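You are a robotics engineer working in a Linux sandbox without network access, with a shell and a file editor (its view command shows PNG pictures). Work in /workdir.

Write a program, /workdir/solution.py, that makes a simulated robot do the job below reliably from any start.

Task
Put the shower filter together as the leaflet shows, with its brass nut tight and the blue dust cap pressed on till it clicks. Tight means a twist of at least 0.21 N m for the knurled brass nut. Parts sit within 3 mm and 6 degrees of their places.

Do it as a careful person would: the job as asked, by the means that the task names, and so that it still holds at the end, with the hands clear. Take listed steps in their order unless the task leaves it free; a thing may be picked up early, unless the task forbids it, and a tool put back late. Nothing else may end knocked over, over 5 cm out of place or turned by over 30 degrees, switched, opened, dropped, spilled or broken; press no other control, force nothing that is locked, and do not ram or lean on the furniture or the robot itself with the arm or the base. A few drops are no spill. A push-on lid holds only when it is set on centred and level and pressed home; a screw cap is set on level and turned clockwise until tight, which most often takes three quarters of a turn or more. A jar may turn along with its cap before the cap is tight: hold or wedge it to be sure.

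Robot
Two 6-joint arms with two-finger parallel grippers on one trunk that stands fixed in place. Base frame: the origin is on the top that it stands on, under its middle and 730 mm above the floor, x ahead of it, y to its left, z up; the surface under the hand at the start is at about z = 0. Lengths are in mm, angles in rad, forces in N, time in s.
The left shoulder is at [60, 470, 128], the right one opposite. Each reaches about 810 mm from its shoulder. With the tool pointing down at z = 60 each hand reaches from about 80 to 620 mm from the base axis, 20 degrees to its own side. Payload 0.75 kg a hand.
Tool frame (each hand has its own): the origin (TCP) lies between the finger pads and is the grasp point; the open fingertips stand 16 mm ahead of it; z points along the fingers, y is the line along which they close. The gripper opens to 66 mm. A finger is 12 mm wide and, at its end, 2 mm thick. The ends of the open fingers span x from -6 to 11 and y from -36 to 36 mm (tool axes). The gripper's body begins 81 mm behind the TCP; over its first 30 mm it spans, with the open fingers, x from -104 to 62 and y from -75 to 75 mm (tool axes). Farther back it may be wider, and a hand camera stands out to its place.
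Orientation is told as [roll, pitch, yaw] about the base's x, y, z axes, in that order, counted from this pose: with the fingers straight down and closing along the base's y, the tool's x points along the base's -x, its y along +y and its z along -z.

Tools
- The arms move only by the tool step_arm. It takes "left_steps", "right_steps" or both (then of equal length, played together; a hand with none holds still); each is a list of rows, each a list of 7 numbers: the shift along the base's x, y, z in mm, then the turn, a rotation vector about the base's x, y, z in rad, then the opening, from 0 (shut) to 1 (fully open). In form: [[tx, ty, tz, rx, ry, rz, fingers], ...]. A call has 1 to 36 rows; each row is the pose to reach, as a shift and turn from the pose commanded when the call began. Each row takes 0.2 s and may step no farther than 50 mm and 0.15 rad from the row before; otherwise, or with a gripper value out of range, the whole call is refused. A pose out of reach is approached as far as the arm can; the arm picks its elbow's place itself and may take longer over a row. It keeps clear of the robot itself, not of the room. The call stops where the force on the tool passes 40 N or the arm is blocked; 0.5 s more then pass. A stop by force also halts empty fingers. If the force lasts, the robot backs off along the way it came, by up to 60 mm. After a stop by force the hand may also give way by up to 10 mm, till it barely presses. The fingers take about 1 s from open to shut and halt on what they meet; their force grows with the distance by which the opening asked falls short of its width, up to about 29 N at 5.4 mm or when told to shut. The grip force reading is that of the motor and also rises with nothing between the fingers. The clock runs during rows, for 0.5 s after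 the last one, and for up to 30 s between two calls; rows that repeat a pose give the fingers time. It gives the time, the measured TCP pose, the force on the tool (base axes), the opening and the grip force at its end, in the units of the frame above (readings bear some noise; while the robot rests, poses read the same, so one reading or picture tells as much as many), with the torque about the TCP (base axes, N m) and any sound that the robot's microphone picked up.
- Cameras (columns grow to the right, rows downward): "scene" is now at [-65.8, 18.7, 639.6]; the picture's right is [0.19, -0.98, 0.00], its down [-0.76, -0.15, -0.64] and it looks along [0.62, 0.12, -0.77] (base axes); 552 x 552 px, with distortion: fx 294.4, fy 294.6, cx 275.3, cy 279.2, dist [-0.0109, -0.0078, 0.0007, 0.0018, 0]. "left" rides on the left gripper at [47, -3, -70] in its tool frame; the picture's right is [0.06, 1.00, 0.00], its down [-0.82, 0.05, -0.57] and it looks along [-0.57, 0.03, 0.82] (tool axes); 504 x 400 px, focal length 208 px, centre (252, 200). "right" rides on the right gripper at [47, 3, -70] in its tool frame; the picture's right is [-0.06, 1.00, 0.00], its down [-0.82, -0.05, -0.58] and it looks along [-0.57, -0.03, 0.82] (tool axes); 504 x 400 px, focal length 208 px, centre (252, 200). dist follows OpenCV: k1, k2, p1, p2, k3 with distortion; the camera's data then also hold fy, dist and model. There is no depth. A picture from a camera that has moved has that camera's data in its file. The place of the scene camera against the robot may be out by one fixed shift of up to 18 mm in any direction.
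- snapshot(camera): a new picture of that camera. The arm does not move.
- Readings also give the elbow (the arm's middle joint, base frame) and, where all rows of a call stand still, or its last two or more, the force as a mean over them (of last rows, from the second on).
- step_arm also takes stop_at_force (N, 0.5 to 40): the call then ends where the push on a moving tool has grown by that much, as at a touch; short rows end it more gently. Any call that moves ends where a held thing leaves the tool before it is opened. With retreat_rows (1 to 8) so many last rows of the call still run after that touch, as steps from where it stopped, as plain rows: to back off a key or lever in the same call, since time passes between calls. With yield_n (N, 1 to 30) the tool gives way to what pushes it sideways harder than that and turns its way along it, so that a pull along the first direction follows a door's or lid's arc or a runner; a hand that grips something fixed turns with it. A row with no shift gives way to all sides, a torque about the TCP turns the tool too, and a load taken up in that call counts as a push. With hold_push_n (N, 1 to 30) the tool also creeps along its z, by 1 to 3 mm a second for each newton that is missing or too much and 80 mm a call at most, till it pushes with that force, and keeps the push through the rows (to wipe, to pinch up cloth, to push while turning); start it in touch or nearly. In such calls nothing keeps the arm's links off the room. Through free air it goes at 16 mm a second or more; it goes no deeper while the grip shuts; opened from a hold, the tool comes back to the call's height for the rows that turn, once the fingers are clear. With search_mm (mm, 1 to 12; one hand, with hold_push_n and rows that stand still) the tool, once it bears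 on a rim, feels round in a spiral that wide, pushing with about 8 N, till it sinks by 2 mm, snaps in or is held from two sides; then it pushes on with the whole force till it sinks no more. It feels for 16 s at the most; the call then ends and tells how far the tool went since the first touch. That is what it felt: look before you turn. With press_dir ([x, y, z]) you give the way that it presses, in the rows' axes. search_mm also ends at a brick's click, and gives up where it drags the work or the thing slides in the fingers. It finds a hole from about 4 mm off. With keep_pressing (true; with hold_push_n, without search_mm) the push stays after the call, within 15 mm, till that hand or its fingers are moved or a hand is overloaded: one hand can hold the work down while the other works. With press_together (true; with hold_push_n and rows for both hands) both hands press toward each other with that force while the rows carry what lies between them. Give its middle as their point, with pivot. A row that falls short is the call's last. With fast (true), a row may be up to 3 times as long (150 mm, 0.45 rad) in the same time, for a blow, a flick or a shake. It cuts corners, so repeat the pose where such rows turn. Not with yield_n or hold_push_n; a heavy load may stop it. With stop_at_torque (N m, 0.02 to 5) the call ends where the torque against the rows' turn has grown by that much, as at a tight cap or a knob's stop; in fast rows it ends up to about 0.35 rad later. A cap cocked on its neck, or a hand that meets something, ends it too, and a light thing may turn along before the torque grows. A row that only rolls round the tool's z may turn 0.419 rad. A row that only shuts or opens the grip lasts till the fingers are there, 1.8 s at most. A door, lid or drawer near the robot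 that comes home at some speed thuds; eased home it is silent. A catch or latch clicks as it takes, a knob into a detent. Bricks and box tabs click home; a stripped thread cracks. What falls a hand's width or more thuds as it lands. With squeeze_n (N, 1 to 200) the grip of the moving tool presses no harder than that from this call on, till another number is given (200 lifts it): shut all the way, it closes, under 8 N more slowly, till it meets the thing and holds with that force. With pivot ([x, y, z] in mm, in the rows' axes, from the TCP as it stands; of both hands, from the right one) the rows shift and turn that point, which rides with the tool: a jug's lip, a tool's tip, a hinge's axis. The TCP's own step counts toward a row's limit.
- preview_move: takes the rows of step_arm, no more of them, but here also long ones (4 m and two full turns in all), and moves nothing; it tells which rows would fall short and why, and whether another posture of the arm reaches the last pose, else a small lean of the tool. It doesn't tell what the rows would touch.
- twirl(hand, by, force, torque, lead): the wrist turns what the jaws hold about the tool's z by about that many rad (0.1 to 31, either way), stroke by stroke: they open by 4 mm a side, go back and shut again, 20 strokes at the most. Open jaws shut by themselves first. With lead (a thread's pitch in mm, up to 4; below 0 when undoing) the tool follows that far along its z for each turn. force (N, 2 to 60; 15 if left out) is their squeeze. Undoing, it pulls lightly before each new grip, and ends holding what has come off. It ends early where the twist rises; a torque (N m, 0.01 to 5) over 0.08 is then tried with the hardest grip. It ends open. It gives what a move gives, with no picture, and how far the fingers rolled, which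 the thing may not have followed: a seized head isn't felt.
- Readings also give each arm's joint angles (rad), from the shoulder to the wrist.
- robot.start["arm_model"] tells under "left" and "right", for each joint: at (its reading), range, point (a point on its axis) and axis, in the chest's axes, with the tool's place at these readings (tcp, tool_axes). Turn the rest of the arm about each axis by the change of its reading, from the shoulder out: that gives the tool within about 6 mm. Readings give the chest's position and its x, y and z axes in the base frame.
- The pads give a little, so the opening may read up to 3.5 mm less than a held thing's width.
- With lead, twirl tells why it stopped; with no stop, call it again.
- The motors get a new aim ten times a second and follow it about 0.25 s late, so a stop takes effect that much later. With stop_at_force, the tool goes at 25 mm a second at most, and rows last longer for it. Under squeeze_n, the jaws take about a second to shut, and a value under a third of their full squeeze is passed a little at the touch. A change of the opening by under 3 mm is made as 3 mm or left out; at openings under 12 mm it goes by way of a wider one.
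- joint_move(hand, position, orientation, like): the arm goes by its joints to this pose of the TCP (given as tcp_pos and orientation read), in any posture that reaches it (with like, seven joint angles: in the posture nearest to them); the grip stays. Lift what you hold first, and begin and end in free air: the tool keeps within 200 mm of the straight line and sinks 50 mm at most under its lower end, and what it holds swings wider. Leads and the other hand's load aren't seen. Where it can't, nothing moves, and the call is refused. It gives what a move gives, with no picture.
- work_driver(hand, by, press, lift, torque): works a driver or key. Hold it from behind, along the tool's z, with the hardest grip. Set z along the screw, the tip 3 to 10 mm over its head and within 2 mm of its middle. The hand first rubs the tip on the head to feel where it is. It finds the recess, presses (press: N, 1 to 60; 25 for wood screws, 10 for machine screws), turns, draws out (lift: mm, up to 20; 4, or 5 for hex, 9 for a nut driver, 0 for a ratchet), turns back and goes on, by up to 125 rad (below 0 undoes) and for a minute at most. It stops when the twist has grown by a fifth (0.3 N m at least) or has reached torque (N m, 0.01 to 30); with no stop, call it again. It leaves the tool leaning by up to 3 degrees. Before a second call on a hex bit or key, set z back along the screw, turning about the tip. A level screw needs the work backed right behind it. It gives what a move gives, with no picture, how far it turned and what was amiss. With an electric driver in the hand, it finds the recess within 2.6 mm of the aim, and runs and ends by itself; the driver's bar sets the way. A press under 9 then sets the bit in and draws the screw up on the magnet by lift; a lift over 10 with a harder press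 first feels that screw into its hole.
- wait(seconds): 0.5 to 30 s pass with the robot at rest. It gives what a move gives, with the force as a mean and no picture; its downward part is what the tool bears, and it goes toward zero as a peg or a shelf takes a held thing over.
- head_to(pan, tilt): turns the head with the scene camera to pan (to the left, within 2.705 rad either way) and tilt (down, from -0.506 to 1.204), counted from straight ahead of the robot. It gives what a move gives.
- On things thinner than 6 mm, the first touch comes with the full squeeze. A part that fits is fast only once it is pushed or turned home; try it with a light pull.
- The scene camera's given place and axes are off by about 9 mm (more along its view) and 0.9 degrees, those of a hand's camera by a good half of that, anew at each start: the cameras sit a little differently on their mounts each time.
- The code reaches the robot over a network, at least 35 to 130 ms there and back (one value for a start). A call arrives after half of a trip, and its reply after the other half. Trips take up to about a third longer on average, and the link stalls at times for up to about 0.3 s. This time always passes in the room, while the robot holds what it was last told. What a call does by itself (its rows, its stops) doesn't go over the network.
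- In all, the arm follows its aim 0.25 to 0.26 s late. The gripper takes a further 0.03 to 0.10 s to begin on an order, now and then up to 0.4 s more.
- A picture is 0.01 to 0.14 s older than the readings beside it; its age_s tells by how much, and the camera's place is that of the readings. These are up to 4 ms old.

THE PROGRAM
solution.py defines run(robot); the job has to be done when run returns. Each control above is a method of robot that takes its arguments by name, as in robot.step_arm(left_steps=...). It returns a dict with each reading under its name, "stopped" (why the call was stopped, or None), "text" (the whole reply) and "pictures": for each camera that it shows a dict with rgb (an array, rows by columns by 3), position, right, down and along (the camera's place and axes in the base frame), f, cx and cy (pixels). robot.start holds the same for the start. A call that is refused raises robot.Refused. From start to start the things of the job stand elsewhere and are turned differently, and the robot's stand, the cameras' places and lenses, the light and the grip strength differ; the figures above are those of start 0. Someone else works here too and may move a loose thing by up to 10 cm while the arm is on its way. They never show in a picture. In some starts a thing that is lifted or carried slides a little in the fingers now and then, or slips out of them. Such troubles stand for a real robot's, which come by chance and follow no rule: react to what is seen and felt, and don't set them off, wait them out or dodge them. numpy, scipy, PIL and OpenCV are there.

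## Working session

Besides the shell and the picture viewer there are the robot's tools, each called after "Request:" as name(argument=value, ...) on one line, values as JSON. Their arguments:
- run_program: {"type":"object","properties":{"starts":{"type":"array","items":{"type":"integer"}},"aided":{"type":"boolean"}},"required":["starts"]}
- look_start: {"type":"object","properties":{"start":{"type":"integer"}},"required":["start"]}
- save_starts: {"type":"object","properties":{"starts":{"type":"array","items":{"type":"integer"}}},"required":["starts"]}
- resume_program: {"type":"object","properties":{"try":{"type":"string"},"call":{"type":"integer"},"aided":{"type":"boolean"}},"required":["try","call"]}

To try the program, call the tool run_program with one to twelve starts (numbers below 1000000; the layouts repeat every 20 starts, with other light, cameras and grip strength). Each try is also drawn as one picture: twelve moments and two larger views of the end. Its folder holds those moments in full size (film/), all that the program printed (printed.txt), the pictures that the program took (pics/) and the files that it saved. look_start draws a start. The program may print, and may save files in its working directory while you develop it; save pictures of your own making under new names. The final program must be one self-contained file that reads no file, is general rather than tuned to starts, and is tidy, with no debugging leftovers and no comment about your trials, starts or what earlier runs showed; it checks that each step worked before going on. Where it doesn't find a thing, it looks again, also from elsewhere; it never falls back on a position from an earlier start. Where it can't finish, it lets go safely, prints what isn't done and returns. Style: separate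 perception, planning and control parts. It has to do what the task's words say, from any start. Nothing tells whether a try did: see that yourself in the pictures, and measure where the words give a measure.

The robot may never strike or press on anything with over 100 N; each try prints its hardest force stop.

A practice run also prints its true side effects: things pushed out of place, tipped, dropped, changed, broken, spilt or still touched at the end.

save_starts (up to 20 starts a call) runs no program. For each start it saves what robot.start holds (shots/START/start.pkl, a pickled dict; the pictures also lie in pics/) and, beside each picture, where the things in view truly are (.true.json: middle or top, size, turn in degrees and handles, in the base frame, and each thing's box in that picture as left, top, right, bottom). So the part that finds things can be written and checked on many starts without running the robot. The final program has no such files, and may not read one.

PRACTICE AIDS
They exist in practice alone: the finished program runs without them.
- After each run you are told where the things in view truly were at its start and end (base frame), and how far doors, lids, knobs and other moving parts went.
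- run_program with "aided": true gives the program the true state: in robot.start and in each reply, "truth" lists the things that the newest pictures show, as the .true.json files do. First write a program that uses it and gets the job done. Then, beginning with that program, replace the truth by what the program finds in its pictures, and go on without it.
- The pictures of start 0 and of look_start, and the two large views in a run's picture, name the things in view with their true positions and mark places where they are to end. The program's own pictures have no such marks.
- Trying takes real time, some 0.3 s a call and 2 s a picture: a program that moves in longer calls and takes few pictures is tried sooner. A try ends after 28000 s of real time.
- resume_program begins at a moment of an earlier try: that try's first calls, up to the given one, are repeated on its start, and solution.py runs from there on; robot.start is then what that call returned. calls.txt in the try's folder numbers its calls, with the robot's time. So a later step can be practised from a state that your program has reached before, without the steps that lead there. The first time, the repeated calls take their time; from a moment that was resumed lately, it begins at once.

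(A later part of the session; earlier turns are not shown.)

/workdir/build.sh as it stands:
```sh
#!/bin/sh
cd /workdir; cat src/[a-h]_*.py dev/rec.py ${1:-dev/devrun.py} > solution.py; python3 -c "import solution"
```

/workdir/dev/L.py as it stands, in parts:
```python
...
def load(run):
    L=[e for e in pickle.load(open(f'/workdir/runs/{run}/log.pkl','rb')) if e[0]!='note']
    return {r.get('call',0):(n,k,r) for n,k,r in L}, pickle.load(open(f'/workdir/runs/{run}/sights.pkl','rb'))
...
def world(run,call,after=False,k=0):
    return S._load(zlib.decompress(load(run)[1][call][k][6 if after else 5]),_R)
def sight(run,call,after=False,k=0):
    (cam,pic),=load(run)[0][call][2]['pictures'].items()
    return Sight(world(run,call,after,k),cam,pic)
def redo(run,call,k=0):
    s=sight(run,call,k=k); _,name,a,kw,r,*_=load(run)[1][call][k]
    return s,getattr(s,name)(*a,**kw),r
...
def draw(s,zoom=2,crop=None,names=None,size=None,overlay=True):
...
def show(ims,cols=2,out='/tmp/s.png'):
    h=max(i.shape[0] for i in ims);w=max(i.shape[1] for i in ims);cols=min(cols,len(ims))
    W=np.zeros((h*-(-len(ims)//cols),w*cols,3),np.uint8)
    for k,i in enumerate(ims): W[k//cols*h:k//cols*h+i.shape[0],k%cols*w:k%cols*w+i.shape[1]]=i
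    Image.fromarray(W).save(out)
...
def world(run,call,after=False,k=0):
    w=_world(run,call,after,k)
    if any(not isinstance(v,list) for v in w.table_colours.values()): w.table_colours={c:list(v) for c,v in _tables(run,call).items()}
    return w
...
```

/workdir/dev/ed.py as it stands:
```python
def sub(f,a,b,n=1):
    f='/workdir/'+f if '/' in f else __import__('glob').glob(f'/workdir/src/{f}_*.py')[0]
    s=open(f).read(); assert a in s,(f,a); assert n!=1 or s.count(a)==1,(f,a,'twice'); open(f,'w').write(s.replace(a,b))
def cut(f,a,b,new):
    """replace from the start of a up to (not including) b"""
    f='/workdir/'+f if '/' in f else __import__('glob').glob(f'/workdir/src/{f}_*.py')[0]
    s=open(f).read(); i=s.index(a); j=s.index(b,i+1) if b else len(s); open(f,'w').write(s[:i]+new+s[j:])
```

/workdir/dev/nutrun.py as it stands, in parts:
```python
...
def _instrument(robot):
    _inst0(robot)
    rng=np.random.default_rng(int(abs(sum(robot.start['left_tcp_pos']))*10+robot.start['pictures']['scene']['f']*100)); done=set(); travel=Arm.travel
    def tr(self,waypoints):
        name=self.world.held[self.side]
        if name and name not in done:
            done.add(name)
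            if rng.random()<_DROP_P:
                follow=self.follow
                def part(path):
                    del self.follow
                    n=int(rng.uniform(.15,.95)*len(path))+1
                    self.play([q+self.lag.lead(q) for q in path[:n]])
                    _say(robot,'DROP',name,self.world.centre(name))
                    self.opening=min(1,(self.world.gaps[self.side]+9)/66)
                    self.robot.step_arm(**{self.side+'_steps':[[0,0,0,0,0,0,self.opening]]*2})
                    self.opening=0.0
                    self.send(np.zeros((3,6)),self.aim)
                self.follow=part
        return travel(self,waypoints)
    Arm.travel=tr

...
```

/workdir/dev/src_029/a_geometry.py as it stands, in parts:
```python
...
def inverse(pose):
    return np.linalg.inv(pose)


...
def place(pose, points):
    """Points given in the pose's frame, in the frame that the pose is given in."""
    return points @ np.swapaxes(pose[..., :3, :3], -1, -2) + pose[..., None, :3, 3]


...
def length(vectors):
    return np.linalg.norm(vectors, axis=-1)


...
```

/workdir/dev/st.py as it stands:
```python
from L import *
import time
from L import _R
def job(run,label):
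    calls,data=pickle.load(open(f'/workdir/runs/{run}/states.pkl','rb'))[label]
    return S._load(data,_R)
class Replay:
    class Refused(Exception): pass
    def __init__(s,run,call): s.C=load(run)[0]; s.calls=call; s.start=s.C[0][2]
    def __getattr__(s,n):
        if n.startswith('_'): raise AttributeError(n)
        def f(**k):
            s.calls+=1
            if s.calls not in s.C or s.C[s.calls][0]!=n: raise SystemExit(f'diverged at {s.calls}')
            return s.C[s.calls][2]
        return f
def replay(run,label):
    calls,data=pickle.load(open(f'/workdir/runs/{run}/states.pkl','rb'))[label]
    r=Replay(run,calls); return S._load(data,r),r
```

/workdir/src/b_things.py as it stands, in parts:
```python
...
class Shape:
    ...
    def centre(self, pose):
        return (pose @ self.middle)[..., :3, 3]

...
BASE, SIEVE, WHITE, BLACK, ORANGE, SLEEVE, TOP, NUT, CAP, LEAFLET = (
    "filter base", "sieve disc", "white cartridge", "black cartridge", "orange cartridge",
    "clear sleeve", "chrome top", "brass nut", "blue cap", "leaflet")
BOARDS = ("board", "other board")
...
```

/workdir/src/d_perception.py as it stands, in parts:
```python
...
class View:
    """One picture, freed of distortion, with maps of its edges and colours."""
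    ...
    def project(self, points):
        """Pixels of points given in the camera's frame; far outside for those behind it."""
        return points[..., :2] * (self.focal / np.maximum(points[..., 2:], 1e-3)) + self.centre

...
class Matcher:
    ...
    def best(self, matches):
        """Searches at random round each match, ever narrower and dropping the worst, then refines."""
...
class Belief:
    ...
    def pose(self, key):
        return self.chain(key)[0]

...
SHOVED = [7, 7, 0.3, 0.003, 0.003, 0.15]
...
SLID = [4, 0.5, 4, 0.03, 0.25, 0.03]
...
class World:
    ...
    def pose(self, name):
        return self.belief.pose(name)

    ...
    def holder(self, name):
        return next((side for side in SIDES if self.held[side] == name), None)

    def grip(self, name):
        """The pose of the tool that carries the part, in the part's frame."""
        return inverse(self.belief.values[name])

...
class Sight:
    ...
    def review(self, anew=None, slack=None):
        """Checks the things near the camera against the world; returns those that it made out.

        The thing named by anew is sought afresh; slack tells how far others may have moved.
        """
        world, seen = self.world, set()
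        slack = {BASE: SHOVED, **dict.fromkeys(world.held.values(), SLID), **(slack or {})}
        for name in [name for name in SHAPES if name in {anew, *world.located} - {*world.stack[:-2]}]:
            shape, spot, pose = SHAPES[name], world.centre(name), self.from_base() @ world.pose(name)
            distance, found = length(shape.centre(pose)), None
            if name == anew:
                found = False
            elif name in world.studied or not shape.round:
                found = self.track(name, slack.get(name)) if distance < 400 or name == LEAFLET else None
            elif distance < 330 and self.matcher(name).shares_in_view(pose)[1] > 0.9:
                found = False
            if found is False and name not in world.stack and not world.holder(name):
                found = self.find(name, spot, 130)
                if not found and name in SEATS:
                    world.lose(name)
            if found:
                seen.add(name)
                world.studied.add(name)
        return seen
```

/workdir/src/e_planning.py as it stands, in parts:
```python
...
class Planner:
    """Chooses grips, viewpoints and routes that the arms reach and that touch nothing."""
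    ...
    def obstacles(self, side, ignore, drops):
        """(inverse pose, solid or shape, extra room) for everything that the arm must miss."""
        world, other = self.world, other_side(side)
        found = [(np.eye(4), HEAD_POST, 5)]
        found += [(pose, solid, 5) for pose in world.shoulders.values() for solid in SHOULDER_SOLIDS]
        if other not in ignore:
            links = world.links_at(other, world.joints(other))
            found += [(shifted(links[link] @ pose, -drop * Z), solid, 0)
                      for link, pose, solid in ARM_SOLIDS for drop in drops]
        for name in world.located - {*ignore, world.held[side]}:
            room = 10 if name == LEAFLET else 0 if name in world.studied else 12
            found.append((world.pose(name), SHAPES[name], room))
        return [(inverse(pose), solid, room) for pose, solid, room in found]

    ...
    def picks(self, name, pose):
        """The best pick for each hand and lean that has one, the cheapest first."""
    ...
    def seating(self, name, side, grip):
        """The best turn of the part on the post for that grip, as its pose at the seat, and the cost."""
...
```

View /workdir/runs/030_start2/film.png

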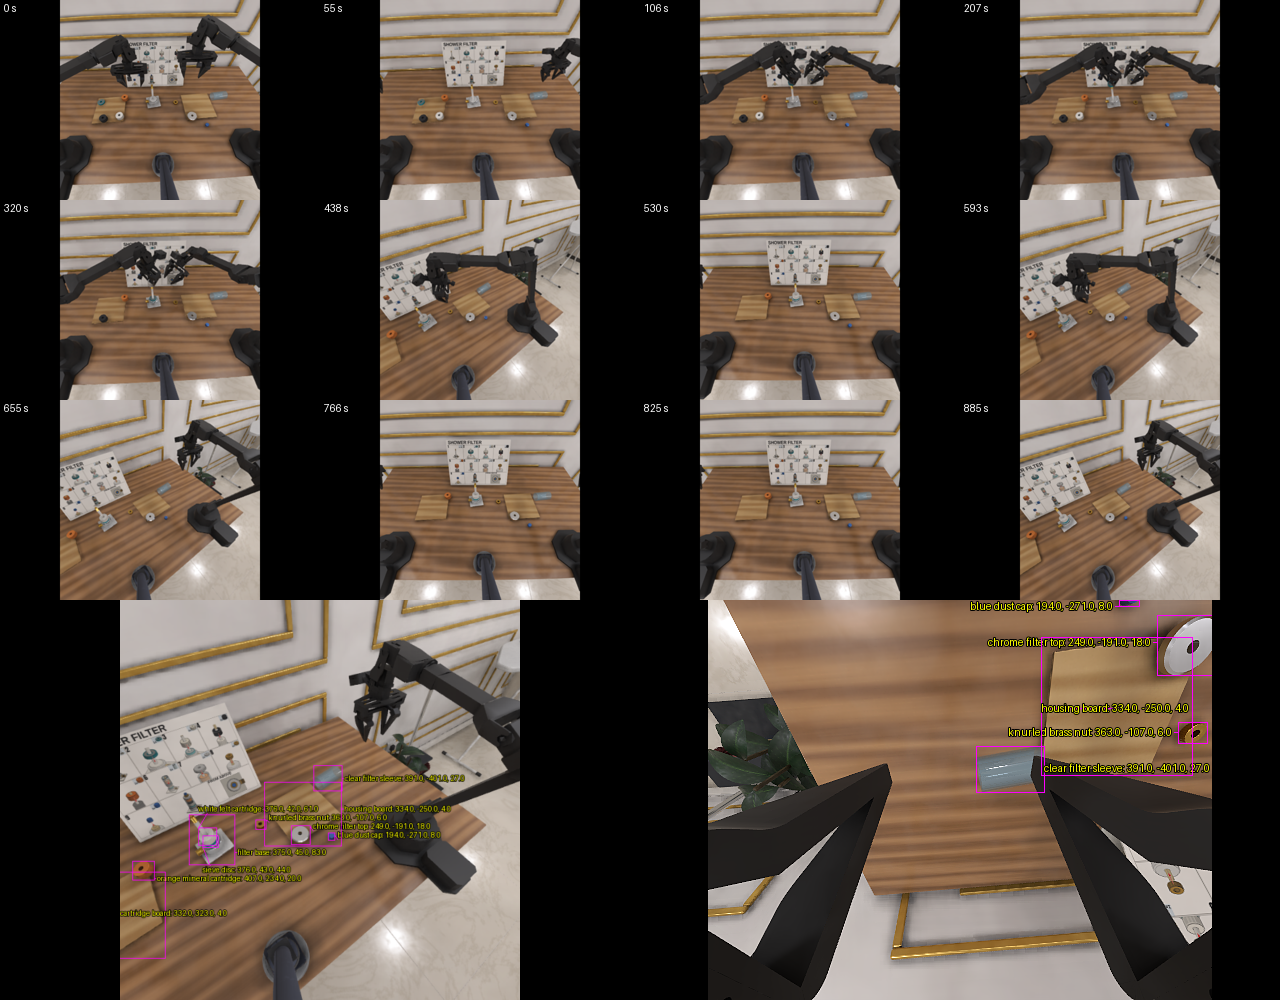

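```bash
cd /workdir; ls shots | tr '\n' ' '; cat > /tmp/q.py <<'EOF'
from st import *
import glob
ims=[]; seen=set()
for d in sorted(glob.glob('../runs/02[357]_*')+glob.glob('../runs/030*')):
    run=d[8:]; lay=int(run.split('start')[1])%20
    if lay in seen: continue
    C,Sg=load(run); best=None
    for k in sorted(Sg)[:60]:
        w=world(run,k,1)
        if LEAFLET not in w.located: continue
        cam=Sg[k][0][0]; (c,pic),=C[k][2]['pictures'].items(); v=View(pic)
        P=inverse(w.pose(cam))@w.pose(LEAFLET); cor=place(P,np.array([(148,210,0),(148,-210,0),(-148,-210,0),(-148,210,0.)]))
        px=v.project(cor)
        if (cor[:,2]>0).all() and (px>-10).all() and (px<v.size+10).all():
            a=cv2.contourArea(px.astype(np.float32))*(1 if cam=='scene' else .3)
            if best is None or a>best[0]: best=(a,v.rgb,px)
    if best:
        seen.add(lay); H=cv2.getPerspectiveTransform(best[2].astype(np.float32),np.float32([(0,0),(280,0),(280,198),(0,198)]))
        im=cv2.warpPerspective(best[1],H,(280,198),flags=cv2.INTER_CUBIC); cv2.putText(im,str(lay),(240,16),0,0.5,(255,0,0),1); ims.append((lay,im))
print(sorted(seen)); show([i for l,i in sorted(ims,key=lambda x:x[0])],5)
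EOF
dev/py /tmp/q.py
```

```text
0 1 10 11 12 13 14 15 16 17 18 19 2 3 4 5 6 7 8 9 [0, 1, 2, 3, 4, 5, 6, 7, 8, 9, 10, 11, 12, 13, 14, 15, 16, 17, 18, 19]
```

View /tmp/s.png

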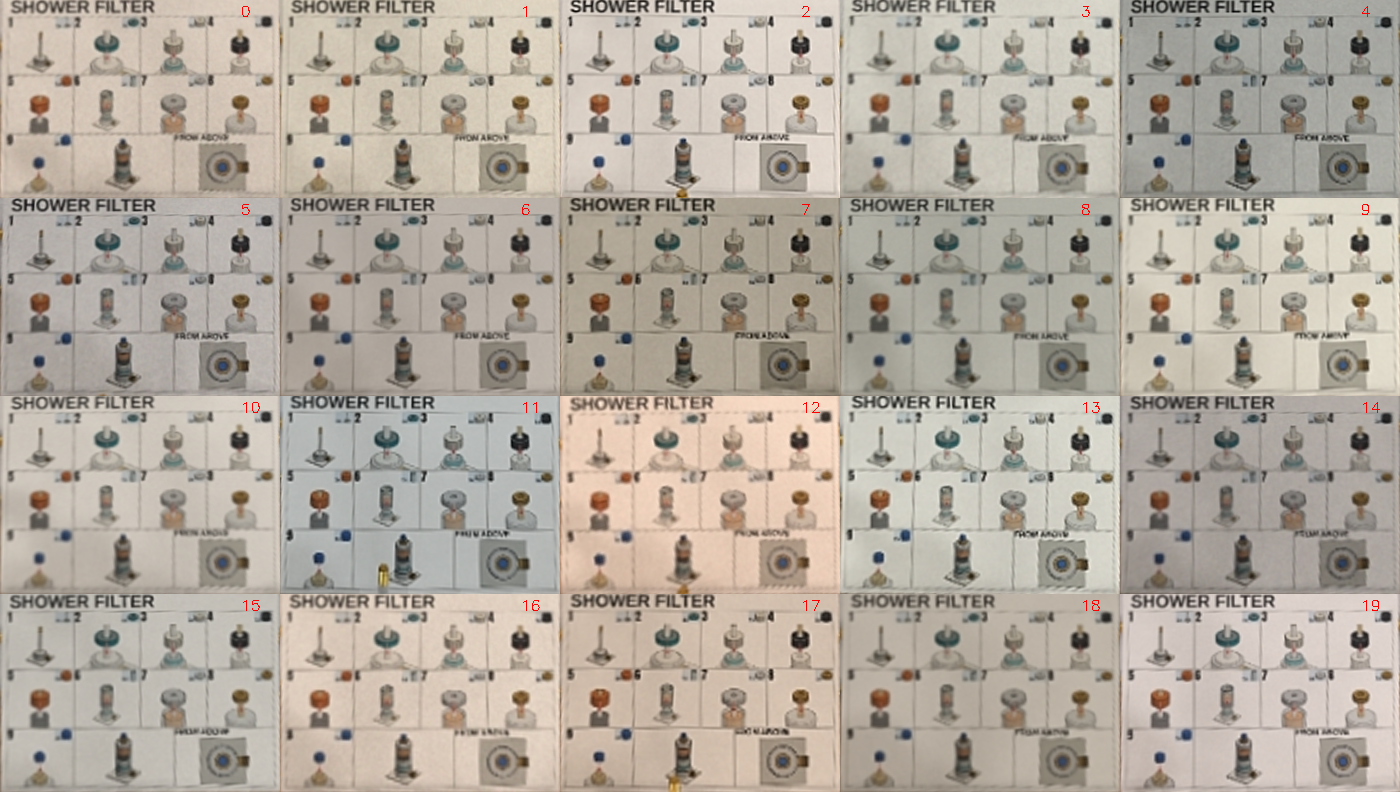

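```bash
cd /workdir; cp -r src dev/src_031; ./build.sh; grep -c truth solution.py
```

```text
0
```

Request:
run_program(starts=[40,41,42,43,44,45,46,47,48,49,50,51])

```text
start 40: the program ran to its end; ended at 1173 s after 548 calls; force stops 0; side effects: none; picture: runs/031_start40/film.png
truly, at the start (base frame, mm): filter base middle [277.0, 132.0, 83.0], turned -42.0 degrees; sieve disc middle [346.0, 417.0, 13.0], turned -20.0 degrees; white felt cartridge middle [252.0, 271.0, 12.0], turned 4.0 degrees; black carbon cartridge middle [304.0, 503.0, 20.0], turned 168.0 degrees; orange mineral cartridge middle [372.0, 339.0, 20.0], turned 165.0 degrees; clear filter sleeve middle [438.0, -221.0, 51.0], turned 45.0 degrees; chrome filter top middle [391.0, -18.0, 18.0], turned -18.0 degrees; knurled brass nut middle [259.0, -46.0, 14.0], turned -64.0 degrees; blue dust cap middle [318.0, -247.0, 8.0], turned -60.0 degrees; housing board middle [338.0, -113.0, 4.0], turned -81.0 degrees; shower filter leaflet middle [586.0, 103.0, 133.0], turned -97.0 degrees; cartridge board middle [324.0, 420.0, 4.0], turned -103.0 degrees
truly, at the end (base frame, mm): filter base middle [277.0, 131.0, 83.0], turned -42.0 degrees; sieve disc middle [275.0, 132.0, 44.0], turned -68.0 degrees; white felt cartridge middle [275.0, 132.0, 61.0], turned -7.0 degrees; black carbon cartridge middle [275.0, 133.0, 85.0], turned 109.0 degrees; orange mineral cartridge middle [275.0, 132.0, 109.0], turned 135.0 degrees; clear filter sleeve middle [275.0, 132.0, 81.0], turned -157.0 degrees; chrome filter top middle [275.0, 132.0, 132.0], turned -12.0 degrees; knurled brass nut middle [275.0, 133.0, 148.0], turned -68.0 degrees; blue dust cap middle [275.0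, 133.0, 165.0], turned -154.0 degrees; cartridge board middle [324.0, 420.0, 4.0], turned -103.0 degrees; housing board middle [338.0, -113.0, 4.0], turned -81.0 degrees
The nut is tight: it bore a twist of 0.39 N m.
The cap has clicked home.
117:black cartridge slipped out of the left hand cpu 182

start 41: the program ran to its end; ended at 1048 s after 491 calls; force stops 0; side effects: none; picture: runs/031_start41/film.png
truly, at the start (base frame, mm): filter base middle [335.0, 15.0, 83.0], turned -131.0 degrees; sieve disc middle [343.0, 330.0, 13.0], turned -118.0 degrees; white felt cartridge middle [271.0, 177.0, 12.0], turned 13.0 degrees; black carbon cartridge middle [253.0, 369.0, 20.0], turned 173.0 degrees; orange mineral cartridge middle [398.0, 214.0, 20.0], turned 94.0 degrees; clear filter sleeve middle [333.0, -162.0, 55.0], turned 140.0 degrees; chrome filter top middle [430.0, -118.0, 14.0], turned 159.0 degrees; knurled brass nut middle [454.0, -213.0, 6.0], turned 124.0 degrees; blue dust cap middle [217.0, -249.0, 8.0], turned -94.0 degrees; housing board middle [335.0, -230.0, 4.0], turned -90.0 degrees; cartridge board middle [323.0, 298.0, 4.0], turned -96.0 degrees; shower filter leaflet middle [592.0, 74.0, 133.0], turned -90.0 degrees
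truly, at the end (base frame, mm): filter base middle [334.0, 18.0, 83.0], turned -130.0 degrees; sieve disc middle [337.0, 20.0, 44.0], turned -130.0 degrees; white felt cartridge middle [336.0, 21.0, 61.0], turned 15.0 degrees; black carbon cartridge middle [336.0, 21.0, 85.0], turned -165.0 degrees; orange mineral cartridge middle [336.0, 21.0, 109.0], turned 80.0 degrees; clear filter sleeve middle [336.0, 21.0, 81.0], turned 141.0 degrees; chrome filter top middle [336.0, 20.0, 132.0], turned 122.0 degrees; knurled brass nut middle [336.0, 20.0, 148.0], turned -175.0 degrees; blue dust cap middle [336.0, 20.0, 165.0], turned -56.0 degrees; cartridge board middle [323.0, 298.0, 4.0], turned -96.0 degrees; housing board middle [335.0, -230.0, 4.0], turned -90.0 degrees
The nut is tight: it bore a twist of 0.40 N m.
The cap has clicked home.
cpu 165

start 42: the program ran to its end; ended at 1202 s after 595 calls; force stops 0; side effects: none; picture: runs/031_start42/film.png
truly, at the start (base frame, mm): filter base middle [376.0, 46.0, 83.0], turned 99.0 degrees; sieve disc middle [384.0, 391.0, 13.0], turned -148.0 degrees; white felt cartridge middle [269.0, 247.0, 20.0], turned -36.0 degrees; black carbon cartridge middle [257.0, 342.0, 20.0], turned -155.0 degrees; orange mineral cartridge middle [407.0, 234.0, 20.0], turned 37.0 degrees; clear filter sleeve middle [391.0, -401.0, 27.0], turned -174.0 degrees; chrome filter top middle [249.0, -191.0, 18.0], turned 9.0 degrees; knurled brass nut middle [363.0, -107.0, 6.0], turned 163.0 degrees; blue dust cap middle [194.0, -271.0, 8.0], turned -7.0 degrees; housing board middle [334.0, -250.0, 4.0], turned -87.0 degrees; cartridge board middle [332.0, 323.0, 4.0], turned -87.0 degrees; shower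 filter leaflet middle [616.0, 24.0, 133.0], turned -91.0 degrees
truly, at the end (base frame, mm): filter base middle [376.0, 47.0, 83.0], turned 100.0 degrees; sieve disc middle [377.0, 44.0, 44.0], turned 164.0 degrees; white felt cartridge middle [377.0, 44.0, 61.0], turned -53.0 degrees; black carbon cartridge middle [377.0, 44.0, 85.0], turned 176.0 degrees; orange mineral cartridge middle [377.0, 44.0, 109.0], turned 21.0 degrees; clear filter sleeve middle [376.0, 45.0, 81.0], turned 168.0 degrees; chrome filter top middle [376.0, 44.0, 132.0], turned 32.0 degrees; knurled brass nut middle [376.0, 44.0, 148.0], turned 177.0 degrees; blue dust cap middle [376.0, 44.0, 165.0], turned -125.0 degrees; cartridge board middle [332.0, 323.0, 4.0], turned -87.0 degrees; housing board middle [334.0, -250.0, 4.0], turned -87.0 degrees
The nut is tight: it bore a twist of 0.39 N m.
The cap has clicked home.
cpu 177

start 43: the program ran to its end; ended at 1147 s after 525 calls; force stops 0; side effects: none; picture: runs/031_start43/film.png
truly, at the start (base frame, mm): filter base middle [145.0, 7.0, 83.0], turned 121.0 degrees; sieve disc middle [216.0, 204.0, 13.0], turned 106.0 degrees; white felt cartridge middle [141.0, 208.0, 20.0], turned -32.0 degrees; black carbon cartridge middle [151.0, 330.0, 20.0], turned 68.0 degrees; orange mineral cartridge middle [338.0, 260.0, 18.0], turned -97.0 degrees; clear filter sleeve middle [343.0, -380.0, 51.0], turned 19.0 degrees; chrome filter top middle [310.0, -165.0, 14.0], turned 32.0 degrees; knurled brass nut middle [112.0, -181.0, 6.0], turned 19.0 degrees; blue dust cap middle [183.0, -410.0, 8.0], turned 24.0 degrees; shower filter leaflet middle [491.0, -9.0, 133.0], turned -97.0 degrees; housing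 board middle [235.0, -280.0, 4.0], turned -90.0 degrees; cartridge board middle [235.0, 240.0, 4.0], turned -90.0 degrees
truly, at the end (base frame, mm): filter base middle [146.0, 8.0, 83.0], turned 120.0 degrees; sieve disc middle [147.0, 6.0, 44.0], turned 95.0 degrees; white felt cartridge middle [147.0, 6.0, 61.0], turned -18.0 degrees; black carbon cartridge middle [147.0, 6.0, 85.0], turned 125.0 degrees; orange mineral cartridge middle [147.0, 6.0, 109.0], turned -172.0 degrees; clear filter sleeve middle [147.0, 6.0, 81.0], turned 132.0 degrees; chrome filter top middle [147.0, 6.0, 132.0], turned 32.0 degrees; knurled brass nut middle [147.0, 5.0, 148.0], turned 2.0 degrees; blue dust cap middle [147.0, 5.0, 165.0], turned 2.0 degrees; housing board middle [235.0, -280.0, 4.0], turned -90.0 degrees; cartridge board middle [235.0, 240.0, 4.0], turned -90.0 degrees
The nut is tight: it bore a twist of 0.36 N m.
The cap has clicked home.
447:brass nut doesn't show where it should be 470:left arm was stopped (stopped in row 4 (left hand): the torq cpu 165

start 44: the program ran to its end; ended at 1258 s after 636 calls; force stops 0; side effects: none; picture: runs/031_start44/film.png
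truly, at the start (base frame, mm): filter base middle [332.0, 15.0, 83.0], turned 123.0 degrees; sieve disc middle [362.0, 409.0, 11.0], turned 136.0 degrees; white felt cartridge middle [449.0, 294.0, 12.0], turned -35.0 degrees; black carbon cartridge middle [264.0, 406.0, 20.0], turned 6.0 degrees; orange mineral cartridge middle [333.0, 165.0, 12.0], turned -5.0 degrees; clear filter sleeve middle [382.0, -359.0, 51.0], turned -156.0 degrees; chrome filter top middle [391.0, -136.0, 18.0], turned 23.0 degrees; knurled brass nut middle [406.0, -275.0, 14.0], turned -153.0 degrees; blue dust cap middle [315.0, -324.0, 16.0], turned 172.0 degrees; housing board middle [334.0, -237.0, 4.0], turned -83.0 degrees; cartridge board middle [326.0, 308.0, 4.0], turned -95.0 degrees; shower filter leaflet middle [588.0, -20.0, 133.0], turned -92.0 degrees
truly, at the end (base frame, mm): filter base middle [333.0, 14.0, 83.0], turned 123.0 degrees; sieve disc middle [335.0, 12.0, 44.0], turned -6.0 degrees; white felt cartridge middle [334.0, 12.0, 61.0], turned -66.0 degrees; black carbon cartridge middle [335.0, 12.0, 85.0], turned 35.0 degrees; orange mineral cartridge middle [335.0, 12.0, 109.0], turned -13.0 degrees; clear filter sleeve middle [335.0, 12.0, 81.0], turned -92.0 degrees; chrome filter top middle [334.0, 12.0, 132.0], turned 46.0 degrees; knurled brass nut middle [335.0, 12.0, 148.0], turned -126.0 degrees; blue dust cap middle [335.0, 12.0, 165.0], turned -158.0 degrees; cartridge board middle [326.0, 308.0, 4.0], turned -95.0 degrees; housing board middle [335.0, -237.0, 4.0], turned -83.0 degrees
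The nut is tight: it bore a twist of 0.39 N m.
The cap has clicked home.
cpu 212

start 45: the program ran to its end; ended at 1116 s after 549 calls; force stops 0; side effects: none; picture: runs/031_start45/film.png
truly, at the start (base frame, mm): filter base middle [314.0, 119.0, 83.0], turned -77.0 degrees; sieve disc middle [257.0, 444.0, 11.0], turned 124.0 degrees; white felt cartridge middle [359.0, 282.0, 20.0], turned 53.0 degrees; black carbon cartridge middle [263.0, 367.0, 20.0], turned -36.0 degrees; orange mineral cartridge middle [264.0, 237.0, 18.0], turned -43.0 degrees; clear filter sleeve middle [400.0, -275.0, 51.0], turned 77.0 degrees; chrome filter top middle [390.0, -57.0, 14.0], turned -156.0 degrees; knurled brass nut middle [278.0, -298.0, 6.0], turned -20.0 degrees; blue dust cap middle [118.0, -260.0, 8.0], turned -142.0 degrees; housing board middle [284.0, -161.0, 4.0], turned -93.0 degrees; shower filter leaflet middle [545.0, 102.0, 133.0], turned -89.0 degrees; cartridge board middle [285.0, 340.0, 4.0], turned -90.0 degrees
truly, at the end (base frame, mm): filter base middle [315.0, 120.0, 83.0], turned -77.0 degrees; sieve disc middle [315.0, 123.0, 44.0], turned 167.0 degrees; white felt cartridge middle [314.0, 124.0, 61.0], turned 37.0 degrees; black carbon cartridge middle [314.0, 123.0, 85.0], turned -56.0 degrees; orange mineral cartridge middle [314.0, 123.0, 109.0], turned -2.0 degrees; clear filter sleeve middle [314.0, 123.0, 81.0], turned 162.0 degrees; chrome filter top middle [314.0, 123.0, 132.0], turned -158.0 degrees; knurled brass nut middle [314.0, 123.0, 148.0], turned -126.0 degrees; blue dust cap middle [314.0, 123.0, 165.0], turned -44.0 degrees; cartridge board middle [285.0, 340.0, 4.0], turned -90.0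 degrees; housing board middle [284.0, -161.0, 4.0], turned -93.0 degrees
The nut is tight: it bore a twist of 0.36 N m.
The cap has clicked home.
cpu 188

start 46: the program ran to its end; ended at 1183 s after 586 calls; force stops 0; side effects: none; picture: runs/031_start46/film.png
truly, at the start (base frame, mm): filter base middle [262.0, 55.0, 83.0], turned 61.0 degrees; sieve disc middle [283.0, 348.0, 13.0], turned -97.0 degrees; white felt cartridge middle [137.0, 230.0, 20.0], turned -7.0 degrees; black carbon cartridge middle [258.0, 411.0, 18.0], turned -140.0 degrees; orange mineral cartridge middle [331.0, 202.0, 17.0], turned 89.0 degrees; clear filter sleeve middle [347.0, -310.0, 55.0], turned 9.0 degrees; chrome filter top middle [280.0, -169.0, 18.0], turned 167.0 degrees; knurled brass nut middle [204.0, -197.0, 14.0], turned 63.0 degrees; blue dust cap middle [111.0, -250.0, 8.0], turned -6.0 degrees; housing board middle [264.0, -260.0, 4.0], turned -88.0 degrees; shower filter leaflet middle [503.0, 42.0, 133.0], turned -90.0 degrees; cartridge board middle [233.0, 308.0, 4.0], turned -97.0 degrees
truly, at the end (base frame, mm): filter base middle [263.0, 57.0, 83.0], turned 61.0 degrees; sieve disc middle [261.0, 55.0, 44.0], turned -148.0 degrees; white felt cartridge middle [262.0, 55.0, 61.0], turned 10.0 degrees; black carbon cartridge middle [261.0, 55.0, 85.0], turned 57.0 degrees; orange mineral cartridge middle [261.0, 55.0, 109.0], turned 74.0 degrees; clear filter sleeve middle [262.0, 54.0, 81.0], turned 50.0 degrees; chrome filter top middle [262.0, 54.0, 132.0], turned 170.0 degrees; knurled brass nut middle [261.0, 54.0, 148.0], turned 61.0 degrees; blue dust cap middle [261.0, 54.0, 165.0], turned -154.0 degrees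; cartridge board middle [233.0, 308.0, 4.0], turned -97.0 degrees; housing board middle [264.0, -260.0, 4.0], turned -88.0 degrees
The nut is tight: it bore a twist of 0.38 N m.
The cap has clicked home.
cpu 189

start 47: the program ran to its end; ended at 1150 s after 585 calls; force stops 0; side effects: none; picture: runs/031_start47/film.png
truly, at the start (base frame, mm): filter base middle [298.0, -59.0, 83.0], turned -12.0 degrees; sieve disc middle [297.0, 305.0, 5.0], turned -175.0 degrees; white felt cartridge middle [330.0, 64.0, 18.0], turned -134.0 degrees; black carbon cartridge middle [328.0, 210.0, 20.0], turned -124.0 degrees; orange mineral cartridge middle [430.0, 204.0, 19.0], turned -132.0 degrees; clear filter sleeve middle [381.0, -429.0, 55.0], turned 92.0 degrees; chrome filter top middle [406.0, -247.0, 18.0], turned 23.0 degrees; knurled brass nut middle [311.0, -291.0, 14.0], turned -60.0 degrees; blue dust cap middle [199.0, -413.0, 8.0], turned -17.0 degrees; cartridge board middle [334.0, 167.0, 4.0], turned -82.0 degrees; shower filter leaflet middle [596.0, -83.0, 133.0], turned -92.0 degrees; housing board middle [365.0, -330.0, 4.0], turned -101.0 degrees
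truly, at the end (base frame, mm): filter base middle [299.0, -61.0, 83.0], turned -14.0 degrees; sieve disc middle [296.0, -61.0, 44.0], turned -104.0 degrees; white felt cartridge middle [295.0, -61.0, 61.0], turned -171.0 degrees; black carbon cartridge middle [295.0, -61.0, 85.0], turned 163.0 degrees; orange mineral cartridge middle [295.0, -61.0, 109.0], turned 142.0 degrees; clear filter sleeve middle [296.0, -61.0, 81.0], turned 146.0 degrees; chrome filter top middle [296.0, -61.0, 132.0], turned 109.0 degrees; knurled brass nut middle [296.0, -60.0, 148.0], turned 1.0 degrees; blue dust cap middle [296.0, -60.0, 165.0], turned 129.0 degrees; housing board middle [365.0, -330.0, 4.0], turned -101.0 degrees; cartridge board middle [334.0, 167.0, 4.0], turned -82.0 degrees
The nut is tight: it bore a twist of 0.44 N m.
The cap has clicked home.
cpu 176

start 48: the program ran to its end; ended at 1245 s after 586 calls; force stops 0; side effects: none; picture: runs/031_start48/film.png
truly, at the start (base frame, mm): filter base middle [179.0, -6.0, 83.0], turned 13.0 degrees; sieve disc middle [225.0, 271.0, 13.0], turned -177.0 degrees; white felt cartridge middle [188.0, 184.0, 20.0], turned -58.0 degrees; black carbon cartridge middle [195.0, 366.0, 17.0], turned 101.0 degrees; orange mineral cartridge middle [73.0, 185.0, 16.0], turned -63.0 degrees; clear filter sleeve middle [63.0, -112.0, 51.0], turned -61.0 degrees; chrome filter top middle [254.0, -230.0, 18.0], turned -111.0 degrees; knurled brass nut middle [225.0, -350.0, 6.0], turned -159.0 degrees; blue dust cap middle [63.0, -342.0, 8.0], turned 37.0 degrees; shower filter leaflet middle [454.0, 44.0, 133.0], turned -87.0 degrees; cartridge board middle [182.0, 255.0, 4.0], turned -86.0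 degrees; housing board middle [188.0, -218.0, 4.0], turned -88.0 degrees
truly, at the end (base frame, mm): filter base middle [180.0, -5.0, 83.0], turned 12.0 degrees; sieve disc middle [177.0, -7.0, 44.0], turned -179.0 degrees; white felt cartridge middle [177.0, -6.0, 61.0], turned -63.0 degrees; black carbon cartridge middle [177.0, -6.0, 85.0], turned 17.0 degrees; orange mineral cartridge middle [177.0, -6.0, 109.0], turned 38.0 degrees; clear filter sleeve middle [177.0, -6.0, 81.0], turned -154.0 degrees; chrome filter top middle [177.0, -5.0, 132.0], turned -54.0 degrees; knurled brass nut middle [177.0, -6.0, 148.0], turned -157.0 degrees; blue dust cap middle [177.0, -6.0, 165.0], turned -77.0 degrees; cartridge board middle [182.0, 255.0, 4.0], turned -86.0 degrees; housing board middle [188.0, -218.0, 4.0], turned -88.0 degrees
The nut is tight: it bore a twist of 0.45 N m.
The cap has clicked home.
488:left arm was stopped (stopped in row 3 (left hand): the torq 542:her hand can take the blue cap where it is cpu 172

start 49: the program ran to its end; ended at 152 s after 52 calls; force stops 0; side effects: none; picture: runs/031_start49/film.png
truly, at the start (base frame, mm): filter base middle [237.0, -12.0, 83.0], turned 105.0 degrees; sieve disc middle [251.0, 391.0, 13.0], turned -12.0 degrees; white felt cartridge middle [314.0, 204.0, 17.0], turned 172.0 degrees; black carbon cartridge middle [169.0, 294.0, 20.0], turned 168.0 degrees; orange mineral cartridge middle [330.0, 305.0, 20.0], turned 96.0 degrees; clear filter sleeve middle [357.0, -332.0, 51.0], turned -2.0 degrees; chrome filter top middle [160.0, -208.0, 18.0], turned 62.0 degrees; knurled brass nut middle [269.0, -105.0, 6.0], turned -80.0 degrees; blue dust cap middle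 [214.0, -311.0, 16.0], turned 40.0 degrees; shower filter leaflet middle [513.0, 51.0, 133.0], turned -89.0 degrees; housing board middle [229.0, -239.0, 4.0], turned -88.0 degrees; cartridge board middle [255.0, 295.0, 4.0], turned -70.0 degrees
truly, at the end (base frame, mm): filter base middle [237.0, -12.0, 83.0], turned 105.0 degrees; sieve disc middle [251.0, 391.0, 13.0], turned -12.0 degrees; white felt cartridge middle [314.0, 204.0, 17.0], turned 172.0 degrees; black carbon cartridge middle [169.0, 294.0, 20.0], turned 168.0 degrees; orange mineral cartridge middle [330.0, 305.0, 20.0], turned 96.0 degrees; clear filter sleeve middle [357.0, -332.0, 51.0], turned -2.0 degrees; chrome filter top middle [160.0, -208.0, 18.0], turned 62.0 degrees; knurled brass nut middle [269.0, -105.0, 6.0], turned -80.0 degrees; blue dust cap middle [214.0, -311.0, 16.0], turned 40.0 degrees; cartridge board middle [255.0, 295.0, 4.0], turned -70.0 degrees; housing board middle [229.0, -239.0, 4.0], turned -88.0 degrees
Gave up: neither hand can take the sieve disc where it is. Not done: put the sieve disc on; put the white cartridge on; put the black cartridge on; put the orange cartridge on; put the clear sleeve on; put the chrome top on; put the brass nut on; tighten the nut; let go of the nut; press the cap on.
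16:her hand can take the sieve disc where it is 21:" 26:" 31:" 36:" 41:" 46:" 51:" cpu 61

start 50: the program ran to its end; ended at 1187 s after 580 calls; force stops 0; side effects: none; picture: runs/031_start50/film.png
truly, at the start (base frame, mm): filter base middle [243.0, 132.0, 83.0], turned 4.0 degrees; sieve disc middle [263.0, 319.0, 13.0], turned -147.0 degrees; white felt cartridge middle [328.0, 226.0, 16.0], turned 151.0 degrees; black carbon cartridge middle [224.0, 458.0, 12.0], turned -29.0 degrees; orange mineral cartridge middle [409.0, 284.0, 12.0], turned 83.0 degrees; clear filter sleeve middle [231.0, -113.0, 55.0], turned 83.0 degrees; chrome filter top middle [410.0, -188.0, 15.0], turned 106.0 degrees; knurled brass nut middle [345.0, -147.0, 14.0], turned -30.0 degrees; blue dust cap middle [175.0, -198.0, 8.0], turned -12.0 degrees; housing board middle [303.0, -183.0, 4.0], turned -88.0 degrees; cartridge board middle [285.0, 340.0, 4.0], turned -90.0 degrees; shower filter leaflet middle [557.0, 131.0, 133.0], turned -90.0 degrees
truly, at the end (base frame, mm): filter base middle [322.0, 77.0, 83.0], turned 9.0 degrees; sieve disc middle [319.0, 76.0, 44.0], turned -171.0 degrees; white felt cartridge middle [318.0, 77.0, 61.0], turned 178.0 degrees; black carbon cartridge middle [319.0, 77.0, 85.0], turned -147.0 degrees; orange mineral cartridge middle [319.0, 76.0, 109.0], turned 69.0 degrees; clear filter sleeve middle [318.0, 77.0, 81.0], turned 102.0 degrees; chrome filter top middle [318.0, 77.0, 132.0], turned 169.0 degrees; knurled brass nut middle [319.0, 77.0, 148.0], turned -129.0 degrees; blue dust cap middle [319.0, 77.0, 165.0], turned -57.0 degrees; cartridge board middle [285.0, 340.0, 4.0], turned -90.0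 degrees; housing board middle [303.0, -183.0, 4.0], turned -88.0 degrees
The nut is tight: it bore a twist of 0.33 N m.
The cap has clicked home.
cpu 161

start 51: the program ran to its end; ended at 1146 s after 543 calls; force stops 0; side effects: none; picture: runs/031_start51/film.png
truly, at the start (base frame, mm): filter base middle [389.0, 66.0, 83.0], turned -128.0 degrees; sieve disc middle [383.0, 365.0, 13.0], turned -58.0 degrees; white felt cartridge middle [348.0, 220.0, 17.0], turned -14.0 degrees; black carbon cartridge middle [303.0, 406.0, 20.0], turned -135.0 degrees; orange mineral cartridge middle [239.0, 227.0, 16.0], turned 98.0 degrees; clear filter sleeve middle [400.0, -362.0, 51.0], turned -173.0 degrees; chrome filter top middle [223.0, -158.0, 10.0], turned 28.0 degrees; knurled brass nut middle [435.0, -111.0, 6.0], turned -109.0 degrees; blue dust cap middle [252.0, -229.0, 16.0], turned 56.0 degrees; cartridge board middle [315.0, 333.0, 4.0], turned -95.0 degrees; housing board middle [345.0, -240.0, 4.0], turned -93.0 degrees; shower filter leaflet middle [592.0, 38.0, 133.0], turned -83.0 degrees
truly, at the end (base frame, mm): filter base middle [388.0, 67.0, 83.0], turned -128.0 degrees; sieve disc middle [389.0, 69.0, 44.0], turned -86.0 degrees; white felt cartridge middle [389.0, 69.0, 61.0], turned 69.0 degrees; black carbon cartridge middle [390.0, 70.0, 85.0], turned -59.0 degrees; orange mineral cartridge middle [390.0, 70.0, 109.0], turned 143.0 degrees; clear filter sleeve middle [390.0, 70.0, 81.0], turned -39.0 degrees; chrome filter top middle [389.0, 70.0, 132.0], turned 48.0 degrees; knurled brass nut middle [390.0, 70.0, 148.0], turned 87.0 degrees; blue dust cap middle [390.0, 70.0, 165.0], turned 176.0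 degrees; cartridge board middle [315.0, 333.0, 4.0], turned -95.0 degrees; housing board middle [345.0, -240.0, 4.0], turned -93.0 degrees
The nut is tight: it bore a twist of 0.43 N m.
The cap has clicked home.
434:left arm was stopped (stopped in row 4 (left hand): the torq cpu 168
```

```bash
cd /workdir; cat > /tmp/q.py <<'EOF'
from st import *
ims=[]
for run,N,k in (('031_start49',SIEVE,16),('031_start49',SIEVE,46),('031_start48',CAP,542)):
    Sg=load(run)[1]; k=max(j for j in Sg if j<=k); w=world(run,k,1,len(Sg[k])-1); pl=Planner(w)
    print(N,k,w.centre(N),w.pose(N)[:3,2],{n:(w.centre(n).round(),n in w.studied) for n in w.located if (length(w.centre(n)-w.centre(N))<150 or n in BOARDS) and n!=N})
    P=pl.picks(N,w.pose(N))
    for p in P: print('  ',p.side,round(np.degrees(np.arccos(-p.grip[2,2]))),round(p.cost,2),pl.seating(N,p.side,p.grip)[1])
ims=[draw(sight('031_start49',k,True),1) for k in sorted(load('031_start49')[1])[:7]][1:]
print(sorted(load('031_start49')[1])[:8]); show(ims,3)
EOF
dev/py /tmp/q.py
```

```text
sieve disc 16 [251.61 391.03  12.76] [-0.02 -0.01  1.  ] {'black cartridge': (array([170., 294.,  20.]), True), 'other board': (array([242., 297.,   4.]), False), 'orange cartridge': (array([331., 305.,  19.]), True), 'board': (array([ 228., -242.,    4.]), True)}
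sieve disc 46 [252.14 393.31  13.3 ] [-0.02 -0.    1.  ] {'black cartridge': (array([171., 295.,  19.]), True), 'other board': (array([242., 297.,   4.]), False), 'orange cartridge': (array([332., 308.,  19.]), True), 'board': (array([ 228., -242.,    4.]), True)}
blue cap 520 [  65.34 -342.58    6.51] [ 0.04 -0.05  1.  ] {'other board': (array([182., 257.,   4.]), True), 'board': (array([ 190., -219.,    4.]), True)}
[3, 5, 7, 9, 11, 14, 16, 19]
```

View /tmp/s.png

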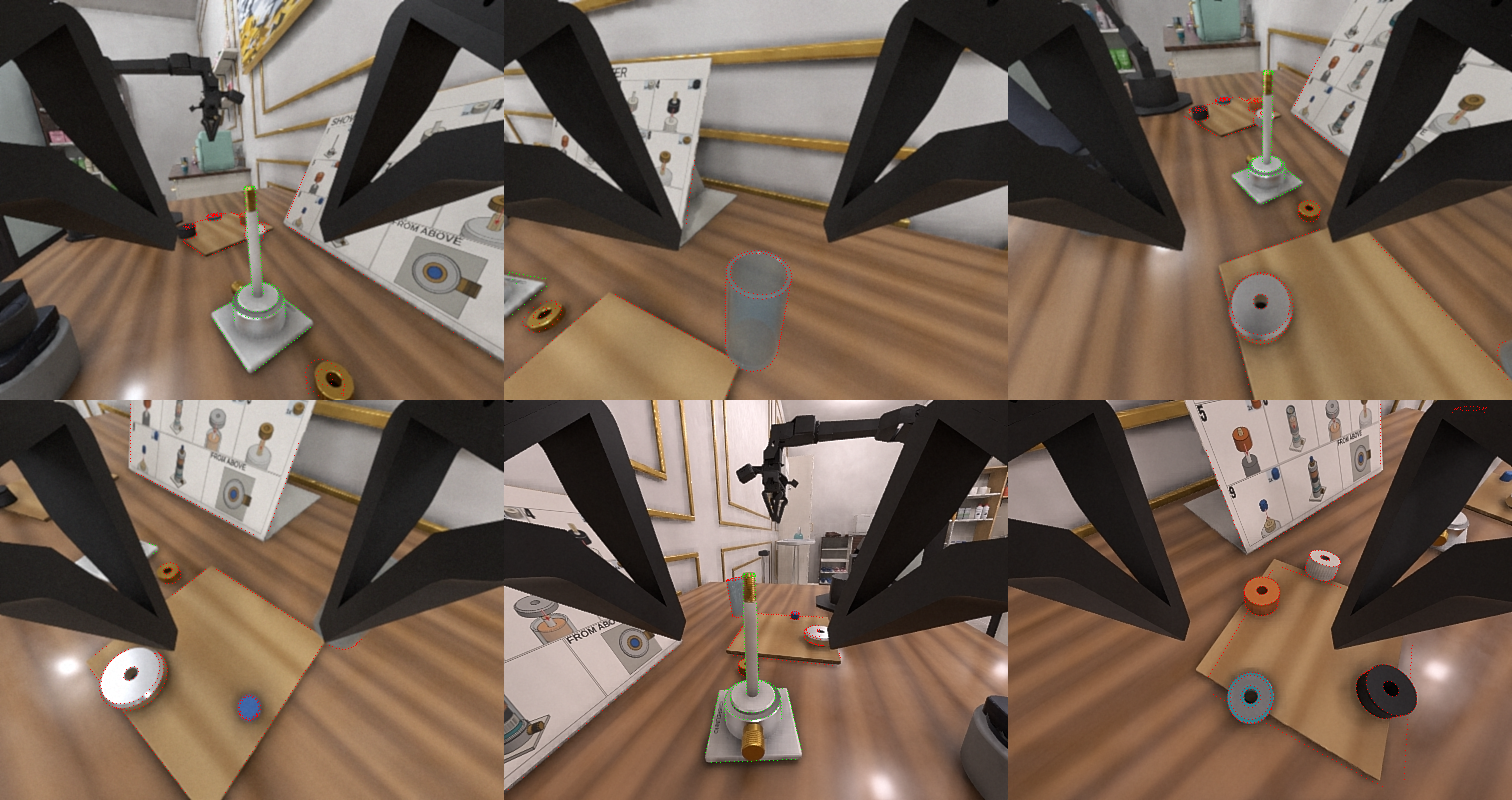

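```bash
cd /workdir; cat > /tmp/e6.py <<'EOF'
from ed import *
sub('e','room = 10 if name == LEAFLET else 0 if name in world.studied else 12','room = 10 if name == LEAFLET else 0 if name in {*world.studied, *BOARDS} else 12')
sub('d','slack = {BASE: SHOVED, **dict.fromkeys(world.held.values(), SLID)','slack = {**dict.fromkeys([BASE, *BOARDS], SHOVED), **dict.fromkeys(world.held.values(), SLID)')
EOF
dev/py /tmp/e6.py; ./build.sh; cat > /tmp/q.py <<'EOF'
from st import *
for k in (14,16,19,21):
    if k not in load('031_start49')[1]: continue
    s,r,o=redo('031_start49',k); w=s.world; print(k,r-o,o-r,w.centre('other board'),np.degrees(np.arctan2(*w.pose('other board')[1::-1,0])))
run='031_start48'; Sg=load(run)[1]
for k in sorted(Sg):
    if 519<k<560:
        w=world(run,k,1,len(Sg[k])-1); pl=Planner(w)
        if w.holder(CAP): break
        print(k,w.centre(CAP),w.pose(CAP)[:3,2],[(p.side[0],round(np.degrees(np.arccos(-p.grip[2,2]))),round(p.cost,2),p.grip[2,3].round(1)) for p in pl.picks(CAP,w.pose(CAP))])
EOF
dev/py /tmp/q.py; grep -A12 "^\[542" runs/031_start48/trace.txt | head -14
```

```text
14 set() set() [240.99 297.23   3.99] 22.967534428792135
16 {'other board'} set() [255.01 294.21   3.96] 19.84958245011291
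19 0 0 [241.41 297.17   3.99] 22.93543489174621
21 {'other board'} set() [253.97 294.58   3.95] 19.77016800516411
520 [  65.34 -342.58    6.51] [ 0.04 -0.05  1.  ] []
544 [  63.08 -340.87   10.3 ] [-0.01  0.04  1.  ] [('r', 32, np.float64(0.54), np.float64(14.5)), ('r', 32, np.float64(1.6), np.float64(15.7))]
546 [  65.16 -342.85    6.73] [ 0.01 -0.04  1.  ] [('r', 32, np.float64(1.26), np.float64(23.5))]
549 [  65.61 -342.25    6.6 ] [ 0. -0.  1.] [('r', 32, np.float64(0.76), np.float64(17.5))]
551 [  65.55 -342.13    6.6 ] [0. 0. 1.] [('r', 32, np.float64(0.77), np.float64(17.5))]
[542] > press_cap
[542] > mount blue cap
[542] > fetch blue cap
[542] TROUBLE neither hand can take the blue cap where it is
[542] > press_cap
[542] > mount blue cap
[542] > fetch blue cap
[544] > study blue cap right
[546]    study True
[555]    fetch right 18.3 lean 34 grip [ 8.5  0.1 22.9]
[555] > thread blue cap right
[560] > enter blue cap 166.0
[560] > align blue cap 166.0
[564]    align 2 [0. 0.] [-0.2 -0.4  6.2  0.3  0.8  2.7]
```

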